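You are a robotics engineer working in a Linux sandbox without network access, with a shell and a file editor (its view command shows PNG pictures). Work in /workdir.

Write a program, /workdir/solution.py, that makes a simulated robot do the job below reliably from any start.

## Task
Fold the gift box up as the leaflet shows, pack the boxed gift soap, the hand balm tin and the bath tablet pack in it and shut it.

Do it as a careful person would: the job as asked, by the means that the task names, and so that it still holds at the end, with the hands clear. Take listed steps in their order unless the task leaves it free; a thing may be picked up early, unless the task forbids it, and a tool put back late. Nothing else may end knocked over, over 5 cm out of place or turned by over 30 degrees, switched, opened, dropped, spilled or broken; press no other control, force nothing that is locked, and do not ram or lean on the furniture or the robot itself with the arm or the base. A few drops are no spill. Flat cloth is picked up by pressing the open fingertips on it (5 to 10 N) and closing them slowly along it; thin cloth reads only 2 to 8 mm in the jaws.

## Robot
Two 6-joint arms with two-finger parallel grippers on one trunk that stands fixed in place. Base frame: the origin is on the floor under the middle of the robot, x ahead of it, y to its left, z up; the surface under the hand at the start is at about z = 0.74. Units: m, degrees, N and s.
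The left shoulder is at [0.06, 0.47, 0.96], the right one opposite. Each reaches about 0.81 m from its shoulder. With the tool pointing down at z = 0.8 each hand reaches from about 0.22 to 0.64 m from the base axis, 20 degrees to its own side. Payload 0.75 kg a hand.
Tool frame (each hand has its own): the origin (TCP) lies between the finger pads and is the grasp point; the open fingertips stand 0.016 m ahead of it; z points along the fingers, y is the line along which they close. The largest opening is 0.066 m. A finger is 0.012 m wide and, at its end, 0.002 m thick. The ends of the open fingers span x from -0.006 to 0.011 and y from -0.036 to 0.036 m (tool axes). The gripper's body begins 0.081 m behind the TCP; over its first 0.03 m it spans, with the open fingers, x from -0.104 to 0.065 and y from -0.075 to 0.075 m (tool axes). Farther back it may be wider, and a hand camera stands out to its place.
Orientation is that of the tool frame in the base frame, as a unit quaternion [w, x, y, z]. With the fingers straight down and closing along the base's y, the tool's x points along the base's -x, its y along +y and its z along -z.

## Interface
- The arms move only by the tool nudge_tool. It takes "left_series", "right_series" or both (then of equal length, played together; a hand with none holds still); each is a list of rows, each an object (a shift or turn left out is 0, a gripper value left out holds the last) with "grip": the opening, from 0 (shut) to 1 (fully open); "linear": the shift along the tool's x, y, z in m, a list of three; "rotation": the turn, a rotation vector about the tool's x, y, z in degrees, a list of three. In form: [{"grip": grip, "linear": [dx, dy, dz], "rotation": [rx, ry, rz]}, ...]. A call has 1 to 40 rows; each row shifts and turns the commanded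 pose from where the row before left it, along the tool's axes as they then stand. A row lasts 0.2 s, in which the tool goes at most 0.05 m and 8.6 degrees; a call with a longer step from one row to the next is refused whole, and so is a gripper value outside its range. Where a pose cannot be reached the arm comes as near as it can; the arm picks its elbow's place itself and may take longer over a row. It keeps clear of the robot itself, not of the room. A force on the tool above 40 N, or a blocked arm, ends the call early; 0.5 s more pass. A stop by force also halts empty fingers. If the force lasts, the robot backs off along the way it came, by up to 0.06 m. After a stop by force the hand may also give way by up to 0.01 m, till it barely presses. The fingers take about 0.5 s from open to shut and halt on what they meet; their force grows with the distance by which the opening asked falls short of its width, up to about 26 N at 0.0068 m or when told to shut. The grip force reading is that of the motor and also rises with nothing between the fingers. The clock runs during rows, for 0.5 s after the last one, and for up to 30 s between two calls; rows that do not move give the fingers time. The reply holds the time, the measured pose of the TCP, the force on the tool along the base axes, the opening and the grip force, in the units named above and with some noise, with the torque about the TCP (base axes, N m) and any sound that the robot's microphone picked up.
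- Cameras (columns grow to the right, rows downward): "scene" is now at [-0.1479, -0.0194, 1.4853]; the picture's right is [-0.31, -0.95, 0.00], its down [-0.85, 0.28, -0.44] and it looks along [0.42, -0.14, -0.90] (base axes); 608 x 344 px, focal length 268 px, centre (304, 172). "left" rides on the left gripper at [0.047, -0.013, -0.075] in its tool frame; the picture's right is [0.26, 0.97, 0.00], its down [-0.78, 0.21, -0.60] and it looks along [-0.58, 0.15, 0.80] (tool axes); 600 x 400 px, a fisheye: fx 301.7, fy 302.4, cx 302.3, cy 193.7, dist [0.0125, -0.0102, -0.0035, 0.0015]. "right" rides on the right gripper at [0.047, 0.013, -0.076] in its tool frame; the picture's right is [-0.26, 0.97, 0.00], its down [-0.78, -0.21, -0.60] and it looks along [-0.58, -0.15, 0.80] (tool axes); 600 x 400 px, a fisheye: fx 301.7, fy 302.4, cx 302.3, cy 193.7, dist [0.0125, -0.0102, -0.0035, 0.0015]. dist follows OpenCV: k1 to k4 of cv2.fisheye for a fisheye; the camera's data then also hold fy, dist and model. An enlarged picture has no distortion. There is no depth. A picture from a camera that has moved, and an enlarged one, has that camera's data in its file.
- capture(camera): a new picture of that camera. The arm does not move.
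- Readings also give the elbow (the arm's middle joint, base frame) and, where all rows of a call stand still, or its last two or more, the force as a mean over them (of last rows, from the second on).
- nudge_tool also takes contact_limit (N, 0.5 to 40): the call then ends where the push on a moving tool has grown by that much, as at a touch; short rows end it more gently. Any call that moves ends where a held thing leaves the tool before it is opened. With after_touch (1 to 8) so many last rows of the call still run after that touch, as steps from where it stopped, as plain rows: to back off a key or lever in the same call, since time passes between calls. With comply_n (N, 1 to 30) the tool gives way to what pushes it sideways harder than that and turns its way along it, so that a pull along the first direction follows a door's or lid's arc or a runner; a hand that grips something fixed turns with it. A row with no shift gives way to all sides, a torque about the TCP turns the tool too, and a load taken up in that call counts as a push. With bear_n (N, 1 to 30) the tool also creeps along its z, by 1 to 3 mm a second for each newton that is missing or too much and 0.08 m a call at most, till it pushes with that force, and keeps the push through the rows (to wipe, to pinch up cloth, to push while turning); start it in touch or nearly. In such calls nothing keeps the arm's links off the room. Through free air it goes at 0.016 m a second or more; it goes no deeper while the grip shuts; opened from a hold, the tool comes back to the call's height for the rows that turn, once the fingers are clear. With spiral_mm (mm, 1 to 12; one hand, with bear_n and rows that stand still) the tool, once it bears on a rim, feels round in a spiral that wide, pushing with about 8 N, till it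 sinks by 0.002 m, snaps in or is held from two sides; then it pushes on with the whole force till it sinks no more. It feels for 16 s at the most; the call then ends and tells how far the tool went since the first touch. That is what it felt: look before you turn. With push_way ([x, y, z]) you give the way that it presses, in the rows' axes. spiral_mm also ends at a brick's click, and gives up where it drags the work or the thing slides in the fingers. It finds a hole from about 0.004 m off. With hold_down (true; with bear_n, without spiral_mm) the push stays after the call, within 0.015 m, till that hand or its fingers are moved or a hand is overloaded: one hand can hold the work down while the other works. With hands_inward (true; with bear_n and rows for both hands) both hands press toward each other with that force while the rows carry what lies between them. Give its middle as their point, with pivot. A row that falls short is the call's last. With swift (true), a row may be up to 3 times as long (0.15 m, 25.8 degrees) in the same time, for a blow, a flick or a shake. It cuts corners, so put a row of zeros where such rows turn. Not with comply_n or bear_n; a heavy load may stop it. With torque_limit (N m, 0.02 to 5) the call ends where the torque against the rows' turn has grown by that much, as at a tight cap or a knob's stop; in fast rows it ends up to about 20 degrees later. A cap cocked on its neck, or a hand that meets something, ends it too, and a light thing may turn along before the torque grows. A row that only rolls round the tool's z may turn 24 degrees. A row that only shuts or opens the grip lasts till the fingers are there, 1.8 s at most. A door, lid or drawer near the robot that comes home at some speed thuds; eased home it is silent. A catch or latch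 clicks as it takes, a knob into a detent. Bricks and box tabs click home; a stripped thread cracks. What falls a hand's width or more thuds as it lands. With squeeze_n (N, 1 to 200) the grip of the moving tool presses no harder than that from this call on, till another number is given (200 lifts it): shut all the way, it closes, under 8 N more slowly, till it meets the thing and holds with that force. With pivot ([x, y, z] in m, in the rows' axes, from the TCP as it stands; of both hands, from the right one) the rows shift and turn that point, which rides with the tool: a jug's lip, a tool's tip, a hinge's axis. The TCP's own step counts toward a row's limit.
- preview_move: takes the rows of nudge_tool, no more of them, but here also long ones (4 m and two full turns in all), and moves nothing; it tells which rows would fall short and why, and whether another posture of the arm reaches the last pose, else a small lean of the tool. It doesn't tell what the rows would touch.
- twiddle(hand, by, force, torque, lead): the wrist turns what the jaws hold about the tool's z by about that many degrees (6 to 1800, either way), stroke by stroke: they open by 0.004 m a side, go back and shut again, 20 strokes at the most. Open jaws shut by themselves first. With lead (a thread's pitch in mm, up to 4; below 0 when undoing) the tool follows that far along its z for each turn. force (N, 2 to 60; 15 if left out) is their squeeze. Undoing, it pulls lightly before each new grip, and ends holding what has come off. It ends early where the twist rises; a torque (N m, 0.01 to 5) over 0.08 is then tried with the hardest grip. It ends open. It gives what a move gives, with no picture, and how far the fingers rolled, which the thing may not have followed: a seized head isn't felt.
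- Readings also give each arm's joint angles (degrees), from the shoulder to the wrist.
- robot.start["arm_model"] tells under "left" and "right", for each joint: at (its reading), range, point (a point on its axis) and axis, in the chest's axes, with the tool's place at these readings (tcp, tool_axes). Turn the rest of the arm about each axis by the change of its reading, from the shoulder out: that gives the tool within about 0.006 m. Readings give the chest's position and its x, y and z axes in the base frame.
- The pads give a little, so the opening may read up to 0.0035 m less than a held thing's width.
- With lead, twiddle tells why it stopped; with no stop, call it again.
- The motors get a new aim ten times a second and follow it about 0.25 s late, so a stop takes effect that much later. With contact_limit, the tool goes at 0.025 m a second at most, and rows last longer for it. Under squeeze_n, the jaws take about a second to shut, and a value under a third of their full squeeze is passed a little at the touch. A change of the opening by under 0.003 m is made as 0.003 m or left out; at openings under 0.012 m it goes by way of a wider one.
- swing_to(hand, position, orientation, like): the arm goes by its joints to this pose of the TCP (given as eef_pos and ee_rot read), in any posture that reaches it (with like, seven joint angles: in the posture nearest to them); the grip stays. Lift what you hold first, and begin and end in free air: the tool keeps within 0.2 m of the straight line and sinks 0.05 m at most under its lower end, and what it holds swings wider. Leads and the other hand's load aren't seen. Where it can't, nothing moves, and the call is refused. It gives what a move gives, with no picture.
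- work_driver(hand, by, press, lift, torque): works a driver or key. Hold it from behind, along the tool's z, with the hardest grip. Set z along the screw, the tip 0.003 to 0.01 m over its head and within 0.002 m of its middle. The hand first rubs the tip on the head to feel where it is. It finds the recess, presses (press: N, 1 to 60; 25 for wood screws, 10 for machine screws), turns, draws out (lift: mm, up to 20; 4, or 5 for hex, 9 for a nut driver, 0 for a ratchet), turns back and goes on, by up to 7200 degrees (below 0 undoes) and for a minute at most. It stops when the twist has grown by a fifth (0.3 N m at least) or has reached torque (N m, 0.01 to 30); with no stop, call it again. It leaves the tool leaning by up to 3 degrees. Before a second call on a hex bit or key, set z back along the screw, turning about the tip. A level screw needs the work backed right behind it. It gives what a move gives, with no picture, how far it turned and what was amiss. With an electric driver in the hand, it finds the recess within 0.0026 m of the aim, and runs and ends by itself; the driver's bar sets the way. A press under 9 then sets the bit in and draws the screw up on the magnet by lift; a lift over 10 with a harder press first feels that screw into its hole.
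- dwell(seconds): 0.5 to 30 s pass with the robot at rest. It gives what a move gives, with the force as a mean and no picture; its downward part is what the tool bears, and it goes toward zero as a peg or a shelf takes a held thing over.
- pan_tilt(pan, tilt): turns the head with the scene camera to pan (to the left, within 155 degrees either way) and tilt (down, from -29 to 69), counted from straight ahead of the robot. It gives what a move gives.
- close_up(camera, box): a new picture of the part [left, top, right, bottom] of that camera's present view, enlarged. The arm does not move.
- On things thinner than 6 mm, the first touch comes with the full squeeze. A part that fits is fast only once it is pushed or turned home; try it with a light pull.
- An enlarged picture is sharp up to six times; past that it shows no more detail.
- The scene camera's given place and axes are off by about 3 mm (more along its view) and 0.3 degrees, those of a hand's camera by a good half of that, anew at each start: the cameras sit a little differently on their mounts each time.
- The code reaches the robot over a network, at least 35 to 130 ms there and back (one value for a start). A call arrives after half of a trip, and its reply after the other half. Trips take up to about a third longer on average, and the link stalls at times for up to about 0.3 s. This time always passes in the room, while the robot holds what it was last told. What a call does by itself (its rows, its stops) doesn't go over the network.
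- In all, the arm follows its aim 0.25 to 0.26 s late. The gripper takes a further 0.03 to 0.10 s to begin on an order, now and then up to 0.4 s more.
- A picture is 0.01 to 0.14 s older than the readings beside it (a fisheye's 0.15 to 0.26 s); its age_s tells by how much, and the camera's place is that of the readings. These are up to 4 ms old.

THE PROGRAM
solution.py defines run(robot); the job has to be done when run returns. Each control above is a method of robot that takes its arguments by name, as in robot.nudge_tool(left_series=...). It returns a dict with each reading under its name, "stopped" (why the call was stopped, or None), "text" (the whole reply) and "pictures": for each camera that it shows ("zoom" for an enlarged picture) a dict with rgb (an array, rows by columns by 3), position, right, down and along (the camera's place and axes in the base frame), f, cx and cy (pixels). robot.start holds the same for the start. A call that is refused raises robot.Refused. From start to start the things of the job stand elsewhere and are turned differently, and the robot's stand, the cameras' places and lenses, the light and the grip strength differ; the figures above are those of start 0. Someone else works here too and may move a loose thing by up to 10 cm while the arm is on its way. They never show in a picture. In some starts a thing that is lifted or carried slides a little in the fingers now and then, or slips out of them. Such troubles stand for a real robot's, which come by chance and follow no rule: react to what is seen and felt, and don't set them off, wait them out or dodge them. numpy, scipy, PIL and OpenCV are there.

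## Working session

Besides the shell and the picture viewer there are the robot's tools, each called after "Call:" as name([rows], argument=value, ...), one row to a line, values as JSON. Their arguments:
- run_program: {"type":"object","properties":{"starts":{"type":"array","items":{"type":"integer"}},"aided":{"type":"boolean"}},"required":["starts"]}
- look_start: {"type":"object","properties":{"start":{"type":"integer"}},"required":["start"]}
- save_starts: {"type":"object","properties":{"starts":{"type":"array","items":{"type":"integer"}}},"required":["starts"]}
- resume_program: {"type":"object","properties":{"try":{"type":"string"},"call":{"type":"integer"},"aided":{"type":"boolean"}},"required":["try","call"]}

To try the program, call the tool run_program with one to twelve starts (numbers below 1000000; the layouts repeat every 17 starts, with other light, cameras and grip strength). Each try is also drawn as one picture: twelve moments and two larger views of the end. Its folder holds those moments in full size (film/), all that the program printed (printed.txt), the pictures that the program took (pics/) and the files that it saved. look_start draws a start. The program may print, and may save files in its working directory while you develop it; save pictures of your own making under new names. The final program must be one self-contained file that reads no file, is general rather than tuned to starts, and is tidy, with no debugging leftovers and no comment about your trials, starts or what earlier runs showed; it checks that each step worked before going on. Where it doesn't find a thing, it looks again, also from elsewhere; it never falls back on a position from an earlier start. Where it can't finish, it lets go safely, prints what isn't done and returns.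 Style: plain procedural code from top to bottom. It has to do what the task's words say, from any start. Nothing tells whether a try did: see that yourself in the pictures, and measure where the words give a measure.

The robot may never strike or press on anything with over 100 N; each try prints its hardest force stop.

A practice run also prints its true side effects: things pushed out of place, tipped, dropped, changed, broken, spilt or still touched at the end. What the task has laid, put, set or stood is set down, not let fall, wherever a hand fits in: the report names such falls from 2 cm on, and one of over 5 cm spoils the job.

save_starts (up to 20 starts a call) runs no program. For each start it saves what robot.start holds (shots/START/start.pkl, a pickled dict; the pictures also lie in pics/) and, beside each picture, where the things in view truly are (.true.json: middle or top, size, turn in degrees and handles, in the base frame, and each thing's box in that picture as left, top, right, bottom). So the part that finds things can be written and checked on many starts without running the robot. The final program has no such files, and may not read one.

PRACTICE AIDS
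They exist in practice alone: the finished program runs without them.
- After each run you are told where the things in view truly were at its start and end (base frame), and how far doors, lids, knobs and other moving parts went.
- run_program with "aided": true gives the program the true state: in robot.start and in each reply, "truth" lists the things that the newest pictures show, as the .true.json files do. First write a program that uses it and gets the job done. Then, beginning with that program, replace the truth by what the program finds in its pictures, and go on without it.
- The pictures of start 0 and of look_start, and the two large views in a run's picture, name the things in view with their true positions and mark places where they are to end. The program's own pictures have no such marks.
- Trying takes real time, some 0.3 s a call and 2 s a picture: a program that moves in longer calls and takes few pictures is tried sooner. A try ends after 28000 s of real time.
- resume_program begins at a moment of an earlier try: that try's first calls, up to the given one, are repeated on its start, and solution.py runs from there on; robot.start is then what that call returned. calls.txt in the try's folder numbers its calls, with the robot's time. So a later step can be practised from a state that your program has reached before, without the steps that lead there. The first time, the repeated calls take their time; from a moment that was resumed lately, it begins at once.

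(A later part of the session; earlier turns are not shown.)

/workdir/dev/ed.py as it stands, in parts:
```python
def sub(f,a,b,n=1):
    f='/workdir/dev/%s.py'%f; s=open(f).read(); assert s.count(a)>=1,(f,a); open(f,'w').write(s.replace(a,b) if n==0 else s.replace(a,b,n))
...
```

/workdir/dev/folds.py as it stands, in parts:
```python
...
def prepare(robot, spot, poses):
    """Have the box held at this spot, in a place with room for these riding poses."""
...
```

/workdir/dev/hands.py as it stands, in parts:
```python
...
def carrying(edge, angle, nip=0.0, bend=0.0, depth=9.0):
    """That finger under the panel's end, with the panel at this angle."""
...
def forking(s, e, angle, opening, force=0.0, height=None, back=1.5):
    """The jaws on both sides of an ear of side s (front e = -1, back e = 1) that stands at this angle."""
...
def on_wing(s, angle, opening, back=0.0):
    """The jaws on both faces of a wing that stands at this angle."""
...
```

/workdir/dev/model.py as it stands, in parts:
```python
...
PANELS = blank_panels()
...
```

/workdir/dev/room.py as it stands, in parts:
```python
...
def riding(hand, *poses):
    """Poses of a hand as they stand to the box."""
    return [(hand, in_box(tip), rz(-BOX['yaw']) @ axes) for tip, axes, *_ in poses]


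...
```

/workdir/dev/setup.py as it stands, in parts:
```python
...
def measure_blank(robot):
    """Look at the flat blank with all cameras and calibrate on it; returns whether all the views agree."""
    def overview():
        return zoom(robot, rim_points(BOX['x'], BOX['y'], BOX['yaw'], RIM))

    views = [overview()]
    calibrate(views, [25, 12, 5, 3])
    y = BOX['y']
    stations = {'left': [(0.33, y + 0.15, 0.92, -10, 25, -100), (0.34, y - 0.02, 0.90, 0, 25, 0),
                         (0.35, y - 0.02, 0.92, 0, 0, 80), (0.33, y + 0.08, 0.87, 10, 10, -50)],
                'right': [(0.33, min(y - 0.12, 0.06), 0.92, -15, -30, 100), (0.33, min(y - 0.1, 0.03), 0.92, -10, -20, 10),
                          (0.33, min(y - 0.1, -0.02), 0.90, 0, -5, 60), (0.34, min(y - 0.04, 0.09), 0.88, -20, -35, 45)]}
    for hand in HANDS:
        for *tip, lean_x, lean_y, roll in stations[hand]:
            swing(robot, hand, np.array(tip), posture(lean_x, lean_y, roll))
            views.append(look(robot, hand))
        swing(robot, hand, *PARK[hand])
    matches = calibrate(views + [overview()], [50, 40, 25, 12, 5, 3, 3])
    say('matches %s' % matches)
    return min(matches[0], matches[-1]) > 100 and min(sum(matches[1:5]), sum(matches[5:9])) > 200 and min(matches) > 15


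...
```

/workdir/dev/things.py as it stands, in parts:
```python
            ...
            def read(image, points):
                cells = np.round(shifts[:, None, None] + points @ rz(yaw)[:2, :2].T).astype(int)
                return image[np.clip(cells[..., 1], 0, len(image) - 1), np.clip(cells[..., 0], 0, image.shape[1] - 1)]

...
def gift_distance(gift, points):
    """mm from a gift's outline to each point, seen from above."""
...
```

```bash
cd /workdir && sed -n 1000,1420p solution.py
```

```text
        if least <= enough:
            break
        tip, axes = middle + spin @ tip / 1000, spin @ axes
        least = min(least, leeway(hand, tip, axes))
        fingers = tip + HAND_BODY[[0, 12]] @ axes.T
        if tip[2] < TABLE + 0.012:
            least = min([least, room_at('table', fingers).min() + 8]
                        + [gift_distance(gift, fingers).min() - 6 for gift in loose_gifts()])
    return least


def best_place(poses, yaws=range(-20, 21, 4)):
    """(leeway, place) of the place where the box should lie for these poses."""
    def free_around(x, y, yaw):
        points = [x, y, TABLE] + outline @ rz(yaw).T
        return min([clearance(points) + 8] + [gift_distance(gift, points).min() - 10 for gift in loose_gifts()])

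    here, outline = box_place(), (box_outline(BOX) - at(0, 0, 0)) @ rz(BOX['yaw'])
    places = np.stack(np.meshgrid(np.arange(0.29, 0.46, 0.01), np.arange(-0.07, 0.17, 0.01), yaws), -1).reshape(-1, 3)
    costs = np.linalg.norm((places - here) * [40, 40, 0.08], axis=1) + 0.2 * np.abs(places[:, 2])
    best_score, best, tight = -np.inf, (-100.0, here), min(free_around(*here) - 3, 12)
    for k in np.argsort(costs):
        enough = best_score + costs[k]
        if ROOMY <= enough:
            break
        least = free_around(*places[k])
        if least > enough:
            least = min(least, box_leeway(places[k], poses, enough))
        if least > enough and all(free_around(*on_the_way) > tight for on_the_way in np.linspace(here, places[k], 8)):
            best_score, best = least - costs[k], (least, places[k])
    return best


# ---------------------------------------------------------------- following the box
def edge_samples():
    """Points along the panels' edges: the panel's number, the point, the way out and whether the card is cut there."""
    def on_hinge(name, point):
        _, through, axis, _ = PANELS[name]
        return abs((point - through) @ np.array(axis)[::-1]) < 0.6

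    rows = []
    for number, (name, (parent, _, _, outline)) in enumerate(PANELS.items()):
        children = [child for child in PANELS if PANELS[child][0] == name]
        for a, b in zip(np.array(outline, float), np.roll(np.array(outline, float), -1, 0)):
            count = round(np.linalg.norm(b - a) / 5)
            for point in (a + (b - a) * (k + 0.5) / count for k in range(count)):
                if not any(on_hinge(child, point) for child in children):
                    rows.append((number, [*point, 0], unit([(b - a)[1], -(b - a)[0], 0]), not on_hinge(name, point)))
    return [np.array(column) for column in zip(*rows)]


def panel_stencils():
    stencils = np.zeros((len(PANELS), 700, 700), np.uint8)
    for stencil, (_, _, _, outline) in zip(stencils, PANELS.values()):
        cv2.fillPoly(stencil, [np.round(np.array(outline) + 350).astype(np.int32)], 1)
    return stencils.astype(bool)


EDGE_PANEL, EDGE_POINT, EDGE_OUT, EDGE_CUT = edge_samples()
STENCILS = panel_stencils()
PLACE = ('x', 'y', 'yaw')
FOLDS = {name: (-70, 135, 2) if 'ear' in name else (0, 95, 1) if name in ('front', 'back', 'lid') else (0, 135, 2)
         for name in PANELS if name not in ('floor', 'top', 'inner')}    # the angles at which each is sought


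def box_view(view):
    """Add where nothing dark hides the box, and where card (1) or table (-1) shows in front of the table."""
    table_light, table_green, _ = view_table(view)
    lit = cv2.morphologyEx(np.uint8(view['light'] > table_light - 0.85), cv2.MORPH_CLOSE, np.ones((5, 5), np.uint8))
    place, axes = pose = camera_pose(view)
    rows, columns = np.indices(lit.shape)
    rays = np.dstack([columns - view['cx'], rows - view['cy'], np.full(lit.shape, view['f'])]) @ axes.T
    ground = place + rays * (TABLE - place[2]) / np.minimum(rays[..., 2:], -1)
    on_table = room_at('table', ground.reshape(-1, 3)).reshape(lit.shape) > 2
    return dict(view, pose=pose, card=np.clip((table_green - 0.08 - view['green']) / 0.05, -1, 1) * lit * on_table,
                lit=cv2.erode(lit, np.ones((5, 5), np.uint8)).astype(np.float32))


def silhouette(view, box):
    mask = np.zeros(view['card'].shape, np.uint8)
    for corners in panel_corners(box).values():
        cv2.fillPoly(mask, [np.round(project(view, corners, view['pose']) * 16).astype(np.int32)], 1, shift=4)
    return mask


def covered_card(view, box):
    """By how much the box's silhouette covers more card than table."""
    return view['card'][silhouette(view, box) > 0].sum() * (900 / view['f']) ** 2 / 50


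def edges_in_space(box):
    spins, shifts = (np.array(part) for part in zip(*panel_frames(box).values()))
    return spins, shifts, np.einsum('nij,nj->ni', spins[EDGE_PANEL], EDGE_POINT) + shifts[EDGE_PANEL]


def edge_profiles(view, box, offsets):
    """The edges in sight, as indices, pixels and ways out, and how much speaks for each at these offsets: a step from
    card to table at the silhouette, and a brown line where a cut faces the camera."""
    spins, shifts, points = edges_in_space(box)
    out, face, eye = np.einsum('nij,nj->ni', spins[EDGE_PANEL], EDGE_OUT), spins[EDGE_PANEL, :, 2], view['pose'][0]
    near, far = (points + 0.5 * out - shifts[:, None]) @ spins * 1e6, (eye - shifts[:, None]) @ spins * 1e6
    share = near[..., 2:] / (near[..., 2:] - far[..., 2:] + 1e-9)
    i, j = np.clip(near + share * (far - near) + 350.5, 0, 699).astype(int).transpose(2, 0, 1)[:2]
    hidden = np.any(STENCILS[np.arange(len(PANELS))[:, None], j, i] & (share[..., 0] > 0.004), axis=0)
    pixels, ahead, beside, above = project(view, points + np.array([0 * out, out, 1000 * np.cross(out, face), face]),
                                           view['pose'])
    across = (beside - pixels)[:, ::-1] * [1, -1]
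    across *= np.sign(np.sum(across * (ahead - pixels), 1, keepdims=True)) / (np.hypot(*across.T)[:, None] + 1e-9)
    half = CARD / 2 * (np.abs(np.sum(across * (above - pixels), 1)) + ~EDGE_CUT * np.sum(across * (ahead - pixels), 1))
    outside = (pixels + across * (half[:, None] + 3))[None]
    outer = (sample(silhouette(view, box), outside)[0] == 0) & (np.abs(sample(view['card'], outside)[0]) > 0)
    cut = EDGE_CUT & (half > 0.6) & (np.sum(out * (eye - points), 1) > 0)
    seen = np.flatnonzero((outer | cut) & ~hidden & (sample(view['lit'], pixels[None])[0] > 0.5))
    if not len(seen):
        return seen, pixels[seen], across[seen], np.zeros((0, len(offsets)))
    pixels, across, half, outer, cut = (part[seen, None] for part in (pixels, across, half, outer, cut))

    def read(name, beyond):
        return np.nan_to_num(sample(view[name], pixels + across * (offsets + beyond)[..., None]))

    step = np.tanh(sum(read('red', half - d) - read('red', half + d) for d in (0.7, 2.5)) / 0.25)
    brown = read('red', 0) - np.maximum(read('red', -half - 2), read('red', half + 2))
    dark = np.minimum(read('light', -half - 2), read('light', half + 2)) - read('light', 0)
    ridge = np.tanh(20 * np.maximum(brown, 0) + 2 * np.maximum(dark, 0))
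    return seen, pixels[:, 0], across[:, 0], outer * (np.maximum(step, 0) - 0.35) + cut * (ridge - 0.2 * half)


def edge_support(view, box):
    """The panel's number and the support for each edge point in sight."""
    seen, _, _, shown = edge_profiles(view, box, np.array([-1.5, 0, 1.5]))
    return EDGE_PANEL[seen], shown.max(1, initial=-1)


def agreement(view, box):
    return covered_card(view, box) + 1.5 * edge_support(view, box)[1].sum()


def shift_onto_card(view, box):
    """Move and turn the box, in ever smaller steps, as long as it covers the card better."""
    best = covered_card(view, box)
    for step in (0.016, 0.008, 0.004):
        for _ in range(20):
            tried = [dict(box, x=box['x'] + step * i, y=box['y'] + step * j, yaw=box['yaw'] + 300 * step * k)
                     for i, j, k in np.vstack([np.eye(3), -np.eye(3), (0.5, 0, 1), (-0.5, 0, -1)])]
            scores = [covered_card(view, other) for other in tried]
            if max(scores) <= best + 1:
                break
            best, box = max(scores), tried[int(np.argmax(scores))]
    return box


def free_folds(box):
    """The folds that the rolled front wall or the lid, pushed over, does not hold."""
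    held = ('left', 'right', 'front', 'left front ear', 'right front ear') * int(box['inner'] > 80)
    held += ('back', 'left back ear', 'right back ear') * int(box['back'] > 85)
    return [name for name in FOLDS if name not in held]


def fit_edges(view, box, moved, reaches):
    """Lay the box's edges on those in the picture; of its folds, those that were moved may change the most."""
    def misfit(values):
        points = edges_in_space(dict(box, **dict(zip(spreads, values))))[2][seen[found]]
        return np.sum((project(view, points, view['pose']) - pixels[found]) * across[found], 1) - offset[found]

    spreads = {'x': 0.02, 'y': 0.02, 'yaw': 8.0}
    spreads.update({name: 4.0 if name in moved else 1.5 if abs(box[name]) > 10 else 0.3 for name in free_folds(box)
                    if name in moved or abs(box[name]) > 1})
    centre = np.array([box[name] for name in spreads])
    for reach in reaches:
        offsets = np.arange(-reach, reach + 0.1, 0.25)
        seen, pixels, across, shown = edge_profiles(view, box, offsets)
        found, offset = shown.max(1, initial=0) > 0.1, offsets[np.argmax(shown - 0.01 * np.abs(offsets), axis=1)]
        values = least_misfit(misfit, [box[name] for name in spreads], np.array(list(spreads.values())), centre,
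                              max(1.5, reach / 2.5))[0]
        box = dict(box, **dict(zip(spreads, values)))
    return box


def merit(view, box, guess):
    """The picture's agreement, less a little for each fold that is far from the guess."""
    return agreement(view, box) - sum(min(abs(box[name] - guess[name]) / 3, 6) for name in FOLDS)


def seek_folds(view, box, names):
    """Try these folds at all angles."""
    for name in names:
        tried = [box] + [dict(box, **{name: angle}) for angle in np.arange(*FOLDS[name])]
        box = max(tried, key=lambda other: merit(view, other, box))
    return fit_edges(view, box, names, (5, 3, 3))


def fit_box(view, guess, moved):
    """(merit, box): the box's place and folds as the picture shows them, beginning with this guess."""
    moved = [name for name in free_folds(guess) if name in moved]
    box = seek_folds(view, fit_edges(view, shift_onto_card(view, guess), moved, (10, 5)), moved)
    panels, support = edge_support(view, box)
    amiss = [name for k, name in enumerate(PANELS)
             if name in free_folds(box) and np.sum(support[panels == k] < 0) > max(7, 0.55 * np.sum(panels == k))]
    box = seek_folds(view, box, amiss) if amiss else box
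    return merit(view, box, guess), box


def observe(robot, *outcomes):
    """Look where the box is and how it is folded; the outcomes are angles that the last move may have left."""
    moved = [name for outcome in outcomes for name in outcome]
    for margin in (8, 8, 45, 8, 90, 8):
        guesses = [dict(BOX, **outcome) for outcome in outcomes + ({},)]
        view = box_view(zoom(robot, np.vstack([box_outline(guess) for guess in guesses]), margin))
        box = max((fit_box(view, guess, moved) for guess in guesses), key=lambda fit: fit[0])[1]
        support = edge_support(view, box)[1]
        clear = np.sum(support > 0) > max(70, 0.7 * len(support))
        if clear and margin < 10 and np.hypot(box['x'] - BOX['x'], box['y'] - BOX['y']) < 0.025:
            return BOX.update(box)
        if np.sum(support > 0) > max(50, 0.4 * len(support)):
            BOX.update({name: box[name] for name in PLACE})
    raise Trouble('the gift box cannot be made out')


# ---------------------------------------------------------------- coming, holding and sliding
HELD = {'spot': None}


def over_box():
    """The height over the table at which the fingertips pass the box."""
    return max(box_outline(BOX)[:, 2].max() - TABLE + 0.04, 0.1)


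def arrive(robot, hand, target, clear=0.1):
    """Swing to this height over a pose and come down to it."""
    over = (np.r_[target[0][:2], max(TABLE + clear, target[0][2])], target[1], target[2])
    swing(robot, hand, *over[:2])
    move(robot, hand, over, over, target, step=0.04)


def lift(robot, hand, clear, carrying=False):
    tip, axes = goal(hand)[:2]
    move(robot, hand, (tip, axes), (np.r_[tip[:2], max(tip[2], TABLE + clear)], axes), carrying=carrying)


def leave(robot, hand, clear=0.1):
    lift(robot, hand, clear)
    swing(robot, hand, *PARK[hand])


def release(robot):
    if HELD['spot']:
        leave(robot, HOLDS[HELD['spot']][0])
    HELD['spot'] = None


def let_go(robot):
    """Open the hands, draw them back and park them; the one that holds the box down goes last."""
    for hand in sorted(HANDS, key=lambda hand: bool(HELD['spot']) and HOLDS[HELD['spot']][0] == hand):
        tip, axes = where(hand)
        if np.linalg.norm(tip - PARK[hand][0]) < 0.03:
            continue
        grip, out = min(1.0, 1000 * LAST[hand + '_opening'] / OPENING + 0.2), tip - 0.045 * axes[:, 2]
        top = max(out[2], TABLE + over_box())
        for way in ([(tip, axes, grip)] * 3, [(out, axes)], [(np.r_[out[:2], top], axes)]):
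            with suppress(Trouble, robot.Refused):
                move(robot, hand, *way, step=0.015, squeeze_n=200)
        with suppress(Trouble, robot.Refused):
            swing(robot, hand, *PARK[hand])
    HELD['spot'] = None


def press(robot, spot, force):
    """Press the card to the table with both fingertips; returns whether they have met the spot."""
    hand = HOLDS[spot][0]
    arrive(robot, hand, holding(spot, 12))
    move(robot, hand, holding(spot), holding(spot, force=force), step=0.006)
    observe(robot)
    return np.linalg.norm((where(hand)[0] - holding(spot)[0])[:2]) < 0.012


def carried_to(hand, place, share=1.0):
    """The hand's fingertips and axes when it has gone so far along with the box to this place."""
    tip, axes = goal(hand)[:2]
    x, y, yaw = box_place() + share * (place - box_place())
    spin = rz(yaw - BOX['yaw'])
    return np.array([x, y, TABLE]) + spin @ (tip - at(0, 0, 0)), spin @ axes


def slide(robot, hands, place):
    """Slide the unfinished box to this place under these hands."""
    if all([press(robot, SLIDING[hand], 12) for hand in hands]):
        count = 1 + int(max(np.linalg.norm(carried_to(hand, place)[0] - goal(hand)[0]) for hand in hands) / 0.01)
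        ways = {hand: unit(carried_to(hand, place)[0] - goal(hand)[0]) for hand in hands}
        play(robot, **{hand: [pose(*carried_to(hand, place, max(k, 0) / count), None, min(2 * k + 6, 6) * way - 12 * EZ)
                              for k in range(-2, count + 1)] for hand, way in ways.items()})
        for hand, way in ways.items():
            insist(robot, hand, way, 14, 0.003)
        BOX.update(zip(('x', 'y', 'yaw'), place))
    play(robot, **{hand: route(hand, [(where(hand)[0], goal(hand)[1], None, -8 * EZ)]) for hand in hands})
    for hand in hands:
        leave(robot, hand)


def tow(robot, place):
    """Take the finished front wall in the right hand and move the box to this place."""
    arrive(robot, 'right', towing(70, 40))
    observe(robot)
    move(robot, 'right', towing(70, 40), towing(30, 40))
    move(robot, 'right', *[towing(30, 0)] * 6, squeeze_n=12)
    move(robot, 'right', carried_to('right', place), step=0.015)
    settle(robot, 'right', 0.002)
    BOX.update(zip(('x', 'y', 'yaw'), place))
    move(robot, 'right', *[towing(30, 40)] * 3, squeeze_n=200)
    leave(robot, 'right')


def relocate(robot, poses):
    """Bring the box to a place with more room for these riding poses."""
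    pressing = {hand: riding(hand, holding(spot), holding(spot, 95)) for hand, spot in SLIDING.items()}
    both = pressing['left'] + pressing['right']
    release(robot)
    find_gifts(robot)
    if BOX['inner'] > 80:
        tow(robot, best_place(poses + riding('right', towing(30, 40), towing(100, 40)))[1])
    elif BOX['front'] > 25:
        slide(robot, ['left'], best_place(poses + pressing['left'], [BOX['yaw']])[1])
    elif box_leeway(box_place(), both) > 0:
        slide(robot, HANDS, best_place(poses + both)[1])
    else:
        hand = max(HANDS, key=lambda hand: box_leeway(box_place(), pressing[hand]))
        slide(robot, [hand], best_place(both, [BOX['yaw']])[1])
    observe(robot)


def make_room(robot, poses):
    """Move the box till there is room for these riding poses, or as much as is to be had."""
    for moves in range(6):
        now = box_leeway(box_place(), poses)
        if now >= 12 - moves or now >= best_place(poses)[0] - 4 - moves:
            return
        relocate(robot, poses)
    raise Trouble('the box could not be brought to a place with room')


def prepare(robot, spot, poses):
    """Have the box held at this spot, in a place with room for these riding poses."""
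    for _ in range(3):
        make_room(robot, poses + riding(HOLDS[spot][0], holding(spot), holding(spot, 95)))
        if HELD['spot'] != spot:
            release(robot)
            HELD['spot'] = spot
            if not press(robot, spot, 20):
                release(robot)
        if HELD['spot']:
            return
    raise Trouble('the box could not be held')


def together(robot, hand, path, force=NO_PUSH):
    """Follow a path while the other hand, which holds the card, takes up this sideways force as well."""
    tip, axes, grip, push = goal(OTHER[hand])
    braced = route(OTHER[hand], [(tip, axes, grip, rz(BOX['yaw']) @ force + EZ * push[2])])
    play(robot, **{hand: path, OTHER[hand]: braced})


# ---------------------------------------------------------------- folding one panel
def catch(robot, hand, edge, harder=0):
    """Catch a flat panel's edge with one corner of a fingertip, lift it a little by friction and roll the other
    corner under it."""
    nip = edge['nip'] + harder
    arrive(robot, hand, catching(edge, 8, 12), 0.1 + 0.002 * max(lid_slope(), 0))
    move(robot, hand, catching(edge, 8, -1), catching(edge, 8, -1, -2 * EZ), step=0.005)
    table = in_box(where(hand)[0])[2] - in_box(catching(edge, 8, 0)[0])[2]
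    push = -nip * edge['out'] - EZ
    together(robot, hand, route(hand, [catching(edge, 0, table - 1), catching(edge, 0, table - 1, push)], 0.003),
             0.4 * nip * edge['out'])
    move(robot, hand, *(catching(edge, -0.5, table, push, *how) for how in ((12, 14), (34, 14), (34, 0))), step=0.003)


def bend_side(robot, hand, name, harder, angle=158):
    """Bend a side far over and hold it there, so that it springs back to upright."""
    edge, start = EDGES[name], max(20, BOX[name] - 15)
    if BOX[name] < 35:
        catch(robot, hand, edge, harder)
    else:
        arrive(robot, hand, carrying(edge, start))
    way = [carrying(edge, a, max(0, 8 - a / 9) * (start == 20), 3, 6 + a / 45) for a in np.arange(start, angle - 19, 10)]
    together(robot, hand, route(hand, way, 0.01))
    move(robot, hand, carrying(edge, angle, 0, 9), step=0.008)
    for _ in range(3):
        wait(robot, 3)
        insist(robot, hand, rz(BOX['yaw']) @ (cos_sin(angle)[0] * EZ - cos_sin(angle)[1] * edge['out']), 16)
    move(robot, hand, *(carrying(edge, a) for a in np.arange(angle - 15, 64, -15)), step=0.015)
    leave(robot, hand)


def bend_ear(robot, hand, s, e, start, angle, seconds):
    """Take an ear between the loosely open jaws and swing it inward about its hinge."""
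    arrive(robot, hand, forking(s, e, start, 48, back=25))
    move(robot, hand, forking(s, e, start, 24),
         *(forking(s, e, a, np.interp(a, [-30, -5], [24, 13]), 0.7) for a in np.linspace(start, angle, 30)[1:]))
    wait(robot, seconds)
    move(robot, hand, *(forking(s, e, a, 18) for a in np.arange(angle - 10, 90, -5)), forking(s, e, 85, 36, back=18))
    leave(robot, hand)


def square_side(robot, hand, s):
    """Push a side upright, till its ears stand on the floor."""
    arrive(robot, hand, squaring(s, 108, 42))
    move(robot, hand, squaring(s, 87, 42, 2), step=0.008)
    move(robot, hand, squaring(s, 106, 42))
    leave(robot, hand)


def raise_front(robot, hand, harder):
    edge = EDGES['front']
    catch(robot, hand, edge, harder)
    way = [carrying(edge, a, max(0, 4 - a / 12), 1.5, 6 + a / 8) for a in np.arange(12, 97, 6)]
    together(robot, hand, route(hand, way, 0.012))
    move(robot, hand, *(carrying(edge, a, depth=18) for a in (90, 75, 60, 45)))
    leave(robot, hand, 0.13)


def roll_inner(robot, hand):
    """Push the leaning front wall upright and roll the inner wall over the ears."""
    end_y = min(-81.6 - 113.4 * cos_sin(BOX['front'])[0], -150)
```

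```bash
cd /workdir && sed -n 1420,1740p solution.py
```

```text
    end_y = min(-81.6 - 113.4 * cos_sin(BOX['front'])[0], -150)
    end_z = min(113.4 * cos_sin(BOX['front'])[1], 80)
    arrive(robot, hand, astride(end_y - 20, end_z, 25, 50), 0.14)
    move(robot, hand, astride(end_y - 8, end_z - 22, 25, 50), astride(-140, 58, 25, 50))
    move(robot, hand, astride(-115, 78, 25, 50), astride(-85, 88, 25, 50, 2 * EY), step=0.012)
    move(robot, hand, *(rolling(a) for a in np.arange(75, -81, -7.75)), step=0.008)


def roll_again(robot, hand):
    """The same for a wall that is rolled already and has sprung open."""
    arrive(robot, hand, astride(-140, 32, 35, OPENING, finger=-EY), 0.13)
    move(robot, hand, astride(-84, 36, 35, OPENING, finger=-EY), step=0.012)
    move(robot, hand, *(rolling(a) for a in np.arange(-10, -81, -7.75)), step=0.008)


def seat_tabs(robot, hand):
    """Squeeze the inner wall against the front wall, then stroke it down so that its tabs find their slots."""
    def low(opening, force=0.0):
        return astride(-83.5, 9, 0, opening, -force * EZ, finger=-EY)

    move(robot, hand, astride(-84, 20, 0, 30, finger=-EY), low(32), step=0.005)
    for _ in range(5):
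        move(robot, hand, *(low(opening) for opening in (24, 24, 16, 16, 12, 12, 8, 8, 0, 0, 0)))
        if LAST[hand + '_opening'] < 0.0105:
            move(robot, hand, low(0, 20), squeeze_n=7)
            wait(robot, 1.5)
            move(robot, hand, low(0, 3))
            break
    move(robot, hand, *[astride(-92, 9, 0, 34, -3 * EZ, finger=-EY)] * 3, squeeze_n=200)
    leave(robot, hand)


def press_tabs(robot, hand):
    """Press on the inner wall's top, harder and harder, till both tabs have clicked."""
    arrive(robot, hand, on_front(-30, -71, 80, 0, 20))
    if not HELD['spot']:
        observe(robot)
    move(robot, hand, on_front(-30, -71, 80, 0, 20), on_front(-30, -71, 66, 0, 20))
    settle(robot, hand)
    move(robot, hand, on_front(-30, -71, 56, 0, 20, 5), step=0.004)
    for force in (16, 20, 24, 28, 32):
        move(robot, hand, *[on_front(-30, -71, 56, 0, 20, force)] * 4)
        if len(CLICKS) >= 2:
            break
    leave(robot, hand)


def raise_back(robot, hand, harder):
    """Lift the lid's end, pinch it and swing it up till the back wall stands against the ears."""
    catch(robot, hand, EDGES['back'], harder)
    way = [carrying(EDGES['back'], 3, 4, 1, 6), scooping(6, 30, 8, 66, -3), scooping(9, 48, 22, 66, -1),
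           scooping(24, 60, 30, 40)]
    together(robot, hand, route(hand, way, 0.012))
    move(robot, hand, scooping(28, 62, 30, 20), scooping(28, 62, 30, 8), *[scooping(28, 62, 30, 0)] * 3)
    move(robot, hand, *(scooping(a, 90 - a, 30, 0, 4) for a in np.arange(32, 97, 4)))
    wait(robot, 4)
    move(robot, hand, *(scooping(a, 90 - a, 30, 0) for a in np.arange(90, 54, -5)))
    move(robot, hand, scooping(52, 38, 30, 30), scooping(50, 38, 30, 30), scooping(50, 38, -15, 30))
    leave(robot, hand, 0.25)


def bend_wing(robot, hand, s, angle=128):
    """Pinch a wing of the sloping lid and turn it inward about its hinge."""
    start = BOX[SIDES[s] + ' wing']
    arrive(robot, hand, on_wing(s, start, 40, 55), over_box())
    move(robot, hand, on_wing(s, start, 40), *[on_wing(s, start, 0)] * 3)
    move(robot, hand, *(on_wing(s, a, 0) for a in np.linspace(start, angle, 21)[1:]))
    wait(robot, 4)
    rest = 0.6 * angle
    move(robot, hand, *(on_wing(s, a, 0) for a in np.arange(angle - 7, rest, -7)))
    move(robot, hand, on_wing(s, rest, 24), on_wing(s, rest, 24), on_wing(s, rest, 24, 55))
    leave(robot, hand, over_box())


def crimp_wing(robot, hand, s, angle, seconds):
    """Take the corner between the lid and a half-bent wing in the jaws and squeeze the wing over."""
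    start = min(BOX[SIDES[s] + ' wing'], 90)
    arrive(robot, hand, crimping(s, start, 14, 55, 22, 40), over_box())
    move(robot, hand, crimping(s, start, 14, 8, 16), crimping(s, start, 8), step=0.015)
    move(robot, hand, *(crimping(s, a) for a in np.linspace(start, angle, 12)), crimping(s, angle))
    wait(robot, seconds)
    move(robot, hand, *(crimping(s, a, 2) for a in np.linspace(angle, 95, 8)[1:]), crimping(s, 90, 14, 8, 16),
         crimping(s, 90, 14, 55, 22, 40))
    leave(robot, hand, over_box())


def bend_flap(robot, hand, angle=135, low=15):
    """Pinch the lid's flap and turn it over, lowering the lid to make room for the wrist."""
    slope, start, rest = lid_slope(), BOX['flap'], 0.6 * angle
    arrive(robot, hand, on_flap(slope, start, 40, 45), 0.15)
    move(robot, hand, on_flap(slope, start, 40), *[on_flap(slope, start, 0)] * 3)
    move(robot, hand, *(on_flap(*both, 0) for both in np.linspace((slope, start), (low, angle), 21)[1:]))
    wait(robot, 4)
    move(robot, hand, *(on_flap(*both, 0) for both in np.linspace((low, angle), (slope, rest), 11)[1:]))
    move(robot, hand, on_flap(slope, rest, 24), on_flap(slope, rest, 24), on_flap(slope, rest, 24, 45))
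    leave(robot, hand, 0.2)


def push_lid_over(robot):
    """With the right hand on the front wall, push the lid over till its wings are inside the sides."""
    arrive(robot, 'right', on_front(0, -77, 68, 50, 50))
    observe(robot)
    slope = lid_slope()
    move(robot, 'right', on_front(0, -77, 66, 50, 50), on_front(0, -77, 58, 50, 50, 10), step=0.004)
    arrive(robot, 'left', behind_lid(slope, 12, out=205), 0.15)
    move(robot, 'left', behind_lid(slope, 12))
    move(robot, 'left', *(behind_lid(a, 0, 0.7) for a in np.linspace(slope, 140, 22)))
    move(robot, 'right', on_front(0, -77, 58, 50, 50), on_front(0, -150, 80, 50, 50))
    leave(robot, 'right')
    move(robot, 'left', behind_lid(150, 0, 1), behind_lid(152, 0, 1, 75, 40))


def press_lid(robot):
    """Press the lid down with the right hand for as long as it gives way."""
    for z, force in ((66, 2.5), (57, 3), (56, 7)):
        if where('right')[0][2] > goal('right')[0][2] + 0.009:
            break
        move(robot, 'right', on_lid(-55, z, 5, force), step=0.005)
    wait(robot, 3)


def tuck_flap(robot):
    """Take the lid over from the left hand, which then backs the box, and steer the flap in behind the front wall."""
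    slope, flap = lid_slope(), BOX['flap']
    arrive(robot, 'right', tucking(slope, flap, back=50), 0.15)
    move(robot, 'right', tucking(slope, flap, back=10), tucking(slope + 1, flap), step=0.01)
    move(robot, 'left', behind_lid(slope, 15, 0, 75, 40), behind_box(15, 115), behind_box(15), behind_box(0))
    play(robot, right=route('right', [tucking(156, 90, 1.5), tucking(158, 105, 2.5), tucking(159, 113, 3)], 0.004),
         left=route('left', [behind_box(0, force=f) for f in (1, 2, 2.5)]))
    move(robot, 'right', tucking(163, 110, 3), tucking(167, 105, 2.5, down=26, weight=1.5),
         tucking(172, 98, 2, down=17, weight=2.5), step=0.004)
    play(robot, right=route('right', [on_lid(-53, 74, 10, 2.5)], 0.006), left=route('left', [behind_box(0)]))
    press_lid(robot)
    move(robot, 'left', behind_box(15))
    leave(robot, 'left')
    leave(robot, 'right')


# ---------------------------------------------------------------- carrying the gifts
GIFT_SEATS = {'soap': (26, 22, 30), 'tin': (-42, 25, 20), 'tablets': (-22, -28, 30)}    # x, y and the most lean there


def gripping(place, yaw, grasp, height, opening):
    """The jaws across a gift that lies with its length along yaw, with the pads' middle at this height."""
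    twist, lean, roll = grasp
    axes = rz(yaw + twist) @ posture(lean, 0, 0) @ rz(roll)
    tip = np.r_[place[:2], TABLE + height / 1000] + axes @ [-np.mean(TIP_EDGE), 0, 7] / 1000
    return pose(tip, axes, opening / OPENING)


def grasps(gift, most_lean):
    """(turn against the gift's length, lean along it, roll), the more upright ones first."""
    twists = range(0, 360, 15) if gift['name'] == 'tin' else (0, 180)
    return [(twist, -lean, roll) for lean in range(0, most_lean + 1, 5) for twist in twists for roll in (0, 180)]


def grasp_leeway(hand, gift, grasp):
    """The least leeway of a hand that takes a gift, also between its open fingers and the other gifts or the box."""
    low, high = (gripping(gift['place'], gift['yaw'], grasp, z, OPENING) for z in (13, 92))
    half = GIFT_SIZES[gift['name']][1] / 2 + 9 - 4 * gift['packed']
    tips, knuckles = (low[0] + np.array([(x, (half + y) * side, z) for x in (-6, 15) for y in (0, thick)
                                         for side in (1, -1)]) @ low[1].T / 1000 for z, thick in ((0, 7), (-48, 19)))
    room = [gift_distance(other, tips).min() * 3 + 6 for other in GIFTS.values() if other is not gift]
    room.append(clearance(low[0] + FINGERS @ low[1].T) - 14)
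    if BOX['inner'] > 80:
        beyond = np.array([np.max(np.abs(in_box(point)[:2]) - [86, 79]) for point in knuckles])
        room.append(10 + (-beyond.max() if gift['packed'] else beyond.min()))
    return min([ROOMY, leeway(hand, *low), leeway(hand, *high)] + room)


def carry_leeway(hand, gift, grasp, place, yaw):
    start, end = (gripping(p, y, grasp, 92, 0) for p, y in ((gift['place'], gift['yaw']), (place, yaw)))
    path = [start] + line(start, end, 0.05, 20) + [gripping(place, yaw, grasp, 13, 0)]
    least = min(leeway(hand, *step) for step in path)
    if least > -50 and np.abs(np.diff([inverse(hand, *step[:2]) for step in path], axis=0)).max() > 60:
        return -100.0
    return min(least, ROOMY)


def plan_packing(gift):
    """(leeway, grasp) of the right hand's best way to put a gift in its seat."""
    *seat, most_lean = GIFT_SEATS[gift['name']]
    plans = []
    for grasp in grasps(gift, most_lean):
        least = grasp_leeway('right', gift, grasp)
        if least > 0:
            least = min(least, carry_leeway('right', gift, grasp, at(*seat, 0), BOX['yaw'] - grasp[0]))
        plans.append((least, grasp))
    return max(plans, key=lambda plan: plan[0] + 0.15 * plan[1][1])


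def plan_shifting(gift, zone):
    """(hand, grasp, place, height) to take a gift out of this zone of points, or else nearer to the right hand;
    None where no hand can grip it."""
    others = [other for other in loose_gifts() if other is not gift]
    outline, plans = box_outline(BOX), []
    spots = [np.array([x, y, 0]) for x in np.arange(0.29, 0.56, 0.02) for y in np.arange(-0.37, 0.06, 0.02)]
    for spot in spots:
        there = dict(gift, place=spot)
        if (room_at('table', spot) < 55 or gift_distance(there, outline).min() < 25
                or any(gift_distance(other, spot[None])[0] < 78 for other in others)):
            continue
        way = np.linspace(gift['place'], spot, 12)
        blocked = any(gift_distance(other, way[1:]).min() < 55 for other in others)
        blocked |= any(gift_distance(dict(gift, place=p), outline).min() < 5 for p in way[2:])
        far = max(0, np.linalg.norm((spot - shoulder('right'))[:2]) - 0.46)
        cost = (gift_distance(there, zone).min() < 40) + 3 * far + 0.1 * blocked + np.linalg.norm(way[-1, :2] - way[0, :2])
        plans.append((cost, spot, 18 if not blocked else 45 if outline[:, 2].max() < TABLE + 0.02 else 92))
    plans.sort(key=lambda plan: plan[0])
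    for least in (8, 0):
        for hand in ('right', 'left'):
            usable = sorted(((grasp_leeway(hand, gift, grasp), grasp) for grasp in grasps(gift, 35)),
                            key=lambda pair: -pair[0] - 0.3 * pair[1][1])
            usable = [grasp for room, grasp in usable if room > least][:6]
            for _, spot, height in plans if usable else ():
                for grasp in usable:
                    if carry_leeway(hand, gift, grasp, spot, gift['yaw']) > least:
                        return hand, grasp, spot, height
    return None


def free_room(gift, place):
    """mm between a gift that lies at this place and all that is around it."""
    rim = place + np.c_[gift_rim(gift['name'])[0].reshape(-1, 2), np.zeros(48)] @ rz(gift['yaw']).T / 1000
    return min([clearance(rim) - 20, gift_distance(dict(gift, place=place), box_outline(BOX)).min()]
               + [gift_distance(other, rim).min() for other in GIFTS.values() if other is not gift])


def drag_gift(robot, gift, toward):
    """Press on the top of a gift that cannot be gripped where it lies, and draw it clear, if possible this way."""
    def worth(shift):
        room = [free_room(gift, place + shift * share) for share in np.linspace(0, 1, 7)]
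        nearer = np.linalg.norm((toward - place)[:2]) - np.linalg.norm((toward - place - shift)[:2])
        return min(room[-1], 40) + 500 * nearer - 100 * (min(room) < min(room[0] - 2, 5))

    def on_top(axes, shift, push=NO_PUSH):
        return pose(place + shift - axes[:, 0] * np.mean(TIP_EDGE) / 1000, axes, 0.4, push)

    def room(hand, axes):
        stations = [on_top(axes, way + EZ * up) for way in (0 * shift, shift) for up in (0, 0.08)]
        return min([ROOMY, clearance(stations[0][0] + FINGERS @ axes.T) - 14] + [leeway(hand, *s) for s in stations])

    place = gift['place']
    shift = max((rz(angle) @ EX * far for angle in range(0, 360, 15) for far in (0.02, 0.04, 0.06)), key=worth)
    hand, axes = max(((hand, gripping(place, gift['yaw'] + 90, grasp, 0, 0)[1]) for hand in HANDS
                      for grasp in grasps(gift, 35)), key=lambda plan: room(*plan) - 40 * plan[1][2, 2])
    arrive(robot, hand, on_top(axes, 0.015 * EZ))
    move(robot, hand, on_top(axes, 0.002 * EZ), on_top(axes, 0.002 * EZ, -6 * EZ),
         on_top(axes, shift + 0.002 * EZ, 3 * unit(shift) - 6 * EZ), step=0.006)
    gift['misses'] = 0
    leave(robot, hand)


def take_gift(robot, hand, gift, grasp):
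    """Look at a gift from close above and grip it; returns whether it is in the jaws."""
    width = GIFT_SIZES[gift['name']][1]

    def at_height(z, opening=width + 18 - 8 * gift['packed']):
        return gripping(gift['place'], gift['yaw'], grasp, z + CARD * gift['packed'], opening)

    arrive(robot, hand, at_height(70, OPENING))
    if not sight_gift(robot, hand, gift) or grasp_leeway(hand, gift, grasp) < -6:
        return False
    move(robot, hand, at_height(70), at_height(42))
    settle(robot, hand)
    move(robot, hand, at_height(13), step=0.012)
    if where(hand)[0][2] > goal(hand)[0][2] + 0.008:
        return False
    move(robot, hand, *[at_height(13, 0)] * 6, squeeze_n=10)
    if abs(1000 * LAST[hand + '_opening'] - width + 1) > 5:
        move(robot, hand, *[at_height(13)] * 3, squeeze_n=200)
        return False
    return True


def set_down(robot, hand, grasp, height, place, yaw):
    """Carry the gripped gift at this height over a place and lower it onto it."""
    move(robot, hand, gripping(place, yaw, grasp, height, 0), carrying=True)
    settle(robot, hand, carrying=True)
    move(robot, hand, gripping(place, yaw, grasp, 1000 * (place[2] - TABLE) + 12, 0), step=0.012, carrying=True)


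def carry_gift(robot, hand, gift, grasp, height, target):
    """Move a gift at this height and set it down where target() then says, as (place of its foot, yaw), or else back
    where it was; returns whether it has slipped out of the jaws."""
    def in_the_jaws():
        return 1000 * LAST[hand + '_opening'] > width - 10

    width, slipped = GIFT_SIZES[gift['name']][1], False
    gift['misses'] += 1
    if take_gift(robot, hand, gift, grasp):
        gift['misses'] = 0
        for aim in (target, lambda: (gift['place'] - EZ * GIFT_SIZES[gift['name']][2] / 1000, gift['yaw'])):
            with suppress(Trouble):
                lift(robot, hand, (height - 7) / 1000, carrying=True)
                set_down(robot, hand, grasp, height, *aim())
                break
            wait(robot, 1)
            if not in_the_jaws():
                break
        slipped = not in_the_jaws()
        move(robot, hand, *[(*goal(hand)[:2], (width + 6) / OPENING)] * 3, squeeze_n=200)
    leave(robot, hand)
    return slipped


# ---------------------------------------------------------------- the job, step by step
ROLLED = {'front': 90, 'top': 85, 'inner': 95, 'left': 90, 'right': 90, 'left front ear': 90, 'right front ear': 90}
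SPRUNG = {'front': 50, 'top': 55, 'inner': 62}
BACKED = {'back': 90, 'left back ear': 90, 'right back ear': 90}
SHUT = dict(BACKED, lid=90, flap=88)
AJAR = ({'back': 45, 'lid': 29}, {'back': 50, 'lid': 47, 'flap': 65})


def until(done, most, failure):
    """Count the attempts at something till it is done."""
    for attempt in range(most):
        if done():
            return
        yield attempt
    if not done():
```

```bash
cd /workdir && sed -n 1740,1962p solution.py
```

```text
    if not done():
        raise Trouble(failure)


def work_zone():
    """Points that the flat blank sweeps on its way to where it is folded."""
    return np.vstack([box_outline(dict(BOX, x=x, y=y, yaw=yaw)) for end in ((0.33, 0.03, 0), (0.41, 0.03, 0))
                      for x, y, yaw in np.linspace(box_place(), end, 8)])


def shift_gift(robot, gift, zone):
    plan = gift['misses'] < 3 and plan_shifting(gift, zone)
    if not plan:
        return drag_gift(robot, gift, np.array([0.38, -0.25, TABLE]))
    hand, grasp, spot, height = plan
    carry_gift(robot, hand, gift, grasp, height, lambda: (spot + TABLE * EZ, gift['yaw']))


def clear_table(robot):
    """Move the gifts out of the blank's way."""
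    def in_the_way():
        return [gift for gift in loose_gifts() if gift_distance(gift, work_zone()).min() < 28]

    for _ in until(lambda: not in_the_way(), 12, 'the gifts could not be moved aside'):
        shift_gift(robot, min(in_the_way(), key=lambda gift: gift['place'][1]), work_zone())
        observe(robot)
        find_gifts(robot)


def fold_sides(robot):
    for name in SIDES.values():
        edge = EDGES[name]
        poses = riding('left', catching(edge, 8, 0), catching(edge, 8, 90), catching(edge, 0, 0, tilt=34),
                       catching(edge, 0, 0, tilt=34, twist=0), carrying(edge, 70), carrying(edge, 158))
        for attempt in until(lambda: BOX[name] > 82, 5, 'the %s side does not stand' % name):
            prepare(robot, name, poses)
            bend_side(robot, 'left', name, 1.5 * attempt)
            observe(robot, {name: 93, name + ' front ear': -35, name + ' back ear': -35})


def fold_ears(robot):
    for s, e in ((-1, -1), (1, -1), (1, 1), (-1, 1)):
        spot, hand = ('back ear', 'left') if e > 0 else ('front ear', 'right')
        name = SIDES[s] + ' ' + spot
        poses = riding(hand, *(forking(s, e, a, 24) for a in (-38, 0, 50, 100, 150)), forking(s, e, -38, 48, 0, 100, 25))
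        if e > 0:
            poses += riding(hand, squaring(s, 108, 42), squaring(s, 108, 100))
        for attempt in until(lambda: BOX[name] > 79, 4, 'the %s does not stay in' % name):
            prepare(robot, spot, poses)
            bend_ear(robot, hand, s, e, BOX[name], 150 + 5 * attempt, 5 + 3 * attempt)
            observe(robot, {name: 86, SIDES[s]: 90})
            if e > 0:
                square_side(robot, hand, s)
                observe(robot, {SIDES[s]: 90})


def front_stays(robot):
    """Look whether the front wall stands by itself, which it does only with its inner wall rolled."""
    observe(robot, ROLLED, SPRUNG)
    if BOX['front'] > 78:
        BOX.update(ROLLED)
    return BOX['front'] > 78


def fold_front(robot):
    edge = EDGES['front']
    poses = riding('right', catching(edge, 8, 0), catching(edge, 0, 0, tilt=34), carrying(edge, 96),
                   astride(-182, 80, 25, 50), rolling(75), rolling(0), rolling(-80), astride(-83.5, 5, 0, 0),
                   astride(-92, 100, 0, 34), on_front(-30, -71, 56, 0, 20), on_front(-30, -71, 100, 0, 20))
    prepare(robot, 'front', poses)
    for attempt in until(lambda: BOX['front'] > 25, 4, 'the front wall does not come up'):
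        raise_front(robot, 'right', attempt)
        observe(robot, {'front': 43})
    for _ in until(lambda: len(CLICKS) >= 2 and BOX['inner'] > 80, 6, 'the tabs have not clicked home'):
        if BOX['inner'] < 30:
            roll_inner(robot, 'right')
        else:
            roll_again(robot, 'right')
        BOX.update(ROLLED)
        seat_tabs(robot, 'right')
        if front_stays(robot):
            press_tabs(robot, 'right')
            front_stays(robot)


def fold_back(robot):
    edge = EDGES['back']
    poses = riding('left', catching(edge, 8, 0), catching(edge, 0, 0, tilt=34), scooping(9, 48, 22, 66),
                   *(scooping(a, 90 - a, 30, 0) for a in (28, 60, 96)))
    for attempt in until(lambda: lid_slope() > 24, 4, 'the back wall does not come up'):
        prepare(robot, 'lid', poses)
        raise_back(robot, 'left', attempt)
        BOX['lid'] = -1.5
        observe(robot, {'back': 37})


def fold_wings(robot):
    for s, side in SIDES.items():
        name, crimps = side + ' wing', 0
        for _ in until(lambda: BOX[name] > 91 - 2 * crimps, 6, 'the %s does not stay in' % name):
            fold_back(robot)
            if BOX[name] < 55:
                prepare(robot, 'lid', riding('left', on_wing(s, 0, 40, 55), *(on_wing(s, a, 0) for a in (0, 45, 90, 128))))
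                bend_wing(robot, 'left', s)
                observe(robot, {'back': BOX['back'], name: 73})
            else:
                prepare(robot, 'lid', riding('left', *(crimping(s, a, 14, 55, 22, 40) for a in (73, 90)),
                                             *(crimping(s, a) for a in (73, 120, 170))))
                crimp_wing(robot, 'left', s, min(164 + 2 * s + 4 * crimps, 176), 5 + 2 * crimps)
                observe(robot, {'back': BOX['back'], name: 95})
                crimps += 1


def fold_flap(robot):
    for _ in until(lambda: BOX['flap'] > 58, 4, 'the flap does not stay bent'):
        prepare(robot, 'lid', riding('left', on_flap(lid_slope(), 0, 40, 45), on_flap(lid_slope(), 0, 0),
                                     on_flap(25, 70, 0), on_flap(15, 135, 0)))
        bend_flap(robot, 'left')
        observe(robot, {'back': BOX['back'] - 8, 'flap': 77})


def closing_poses():
    slope = lid_slope()
    return (riding('left', behind_lid(slope, 12, out=205), *(behind_lid(a) for a in (slope, 60, 90, 120, 150)),
                   behind_lid(152, 0, 0, 75, 40), behind_box(15, 115), behind_box(0))
            + riding('right', on_front(0, -77, 58, 50, 50), on_front(0, -150, 100, 50, 50), tucking(152, 77, back=50),
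                     tucking(159, 113), on_lid(-55, 56, 5), on_lid(-55, 100, 5)))


def well_packed(gift):
    """Whether a gift lies in the box, clear of where the wings and the flap go."""
    run = np.arange(-76, 77, 4)
    lining = [at(x, y, 0) for x in (-76, 76) for y in run] + [at(x, y, 0) for x in run for y in (-60, 76)]
    return gift['packed'] and gift_distance(gift, np.array(lining)).min() > 0


def pack_gift(robot, gift):
    def seat():
        observe(robot)
        return at(*GIFT_SEATS[gift['name']][:2], CARD), BOX['yaw'] - grasp[0]

    slipped = False
    for _ in until(lambda: well_packed(gift) and not slipped, 10, 'the %s is not in its place' % gift['name']):
        room, grasp = plan_packing(gift)
        if room > 0 and gift['misses'] < 3:
            slipped = carry_gift(robot, 'right', gift, grasp, 92, seat)
        elif not gift['packed']:
            shift_gift(robot, gift, box_outline(BOX))
        else:
            slipped = False
            drag_gift(robot, gift, seat()[0])
        observe(robot)
        find_gifts(robot)


def place_for_packing(robot):
    poses = closing_poses()
    for x, y, lean in GIFT_SEATS.values():
        poses += riding('right', *(gripping(at(x, y, 0), BOX['yaw'], (0, 5 - lean, 0), z, 0) for z in (15, 92)))
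    release(robot)
    make_room(robot, poses)


def pack_gifts(robot):
    place_for_packing(robot)
    press_tabs(robot, 'right')
    observe(robot)
    find_gifts(robot)
    for name in list(GIFT_SIZES) * 2:
        pack_gift(robot, GIFTS[name])


def shut_lid(robot):
    for attempt in until(lambda: lid_slope() > 175, 4, 'the lid does not shut'):
        if lid_slope() > 130:
            arrive(robot, 'right', on_lid(-55, 74, 5), over_box())
            press_lid(robot)
            leave(robot, 'right')
        else:
            if attempt:
                fold_wings(robot)
                fold_flap(robot)
            place_for_packing(robot)
            push_lid_over(robot)
            observe(robot, dict(BACKED, lid=59, flap=BOX['flap']))
            tuck_flap(robot)
        observe(robot, SHUT, *AJAR)


def look_again(robot):
    """Find the box and the gifts as an interrupted move has left them."""
    if not loose_gifts():
        return observe(robot, SHUT, *AJAR)
    if BOX['front'] > 25 and len(CLICKS) < 2:
        front_stays(robot)
    observe(robot, {name: BOX[name] for name in free_folds(BOX) if name != 'lid'})
    find_gifts(robot)


STEPS = (('finding the things', survey), ('clearing the table', clear_table), ('folding the sides', fold_sides),
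         ('folding the ears', fold_ears), ('folding the front wall', fold_front), ('raising the back wall', fold_back),
         ('bending the wings', fold_wings), ('bending the flap', fold_flap), ('packing the gifts', pack_gifts),
         ('shutting the lid', shut_lid))


def run(robot):
    note(robot.start)
    for hand in HANDS:
        take_stock(hand)
    for number, (what, step) in enumerate(STEPS):
        for attempt in range(3):
            try:
                if attempt and ROOM:
                    look_again(robot)
                step(robot)
                break
            except (Trouble, robot.Refused) as trouble:
                print('Trouble with %s: %s' % (what, trouble))
                let_go(robot)
        else:
            print('Not done: ' + ', '.join(what for what, _ in STEPS[number:]))
            return
    print('The gift box is folded, packed and shut.')
```

```bash
cd /workdir && cat dev/ed.py && python3 - <<'E'
exec(open('dev/ed.py').read())
sub('track',"for number, (name, (parent, _, _, outline)) in enumerate(PANELS.items()):","for number, (name, (_, _, _, outline)) in enumerate(PANELS.items()):")
sub('setup',"""                'right': [(0.33, min(y - 0.12, 0.06), 0.92, -15, -30, 100), (0.33, min(y - 0.1, 0.03), 0.92, -10, -20, 10),
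                          (0.33, min(y - 0.1, -0.02), 0.90, 0, -5, 60), (0.34, min(y - 0.04, 0.09), 0.88, -20, -35, 45)]}
""","""                'right': [(0.33, min(y - 0.12, 0.06), 0.92, -15, -30, 100),
                          (0.33, min(y - 0.1, 0.03), 0.92, -10, -20, 10),
                          (0.33, min(y - 0.1, -0.02), 0.90, 0, -5, 60),
                          (0.34, min(y - 0.04, 0.09), 0.88, -20, -35, 45)]}
""")
sub('folds',"""    way = [carrying(edge, a, max(0, 8 - a / 9) * (start == 20), 3, 6 + a / 45) for a in np.arange(start, angle - 19, 10)]
""","""    way = [carrying(edge, a, max(0, 8 - a / 9) * (start == 20), 3, 6 + a / 45)
           for a in np.arange(start, angle - 19, 10)]
""")
sub('folds',"""        cost = (gift_distance(there, zone).min() < 40) + 3 * far + 0.1 * blocked + np.linalg.norm(way[-1, :2] - way[0, :2])
""","""        cost = (gift_distance(there, zone).min() < 40) + 3 * far + 0.1 * blocked + np.hypot(*(way[-1] - way[0])[:2])
""")
sub('steps',"""        poses = riding(hand, *(forking(s, e, a, 24) for a in (-38, 0, 50, 100, 150)), forking(s, e, -38, 48, 0, 100, 25))
""","""        poses = riding(hand, *(forking(s, e, a, 24) for a in (-38, 0, 50, 100, 150)),
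                       forking(s, e, -38, 48, 0, 100, 25))
""")
sub('steps',"""                prepare(robot, 'lid', riding('left', on_wing(s, 0, 40, 55), *(on_wing(s, a, 0) for a in (0, 45, 90, 128))))
""","""                prepare(robot, 'lid', riding('left', on_wing(s, 0, 40, 55),
                                             *(on_wing(s, a, 0) for a in (0, 45, 90, 128))))
""")
E
./final; ./mk x_full dry=22,12
```

```text
def sub(f,a,b,n=1):
    f='/workdir/dev/%s.py'%f; s=open(f).read(); assert s.count(a)>=1,(f,a); open(f,'w').write(s.replace(a,b) if n==0 else s.replace(a,b,n))
def between(f,a,b,new):
    f='/workdir/dev/%s.py'%f; s=open(f).read(); i=s.index(a); j=s.index(b,i) if b else len(s); open(f,'w').write(s[:i]+new+s[j:])
unused: [] twice: []
undefined: {'trouble'}
1967 lines; long: []
--- start 22
shift_gift:1785 < clear_table:1799 < go:2111 < run:1992 < run:2123 < <module>:122 KeyError('misses')
DRY FAILED
--- start 12
shift_gift:1785 < clear_table:1799 < go:2111 < run:1992 < run:2123 < <module>:122 KeyError('misses')
DRY FAILED
```

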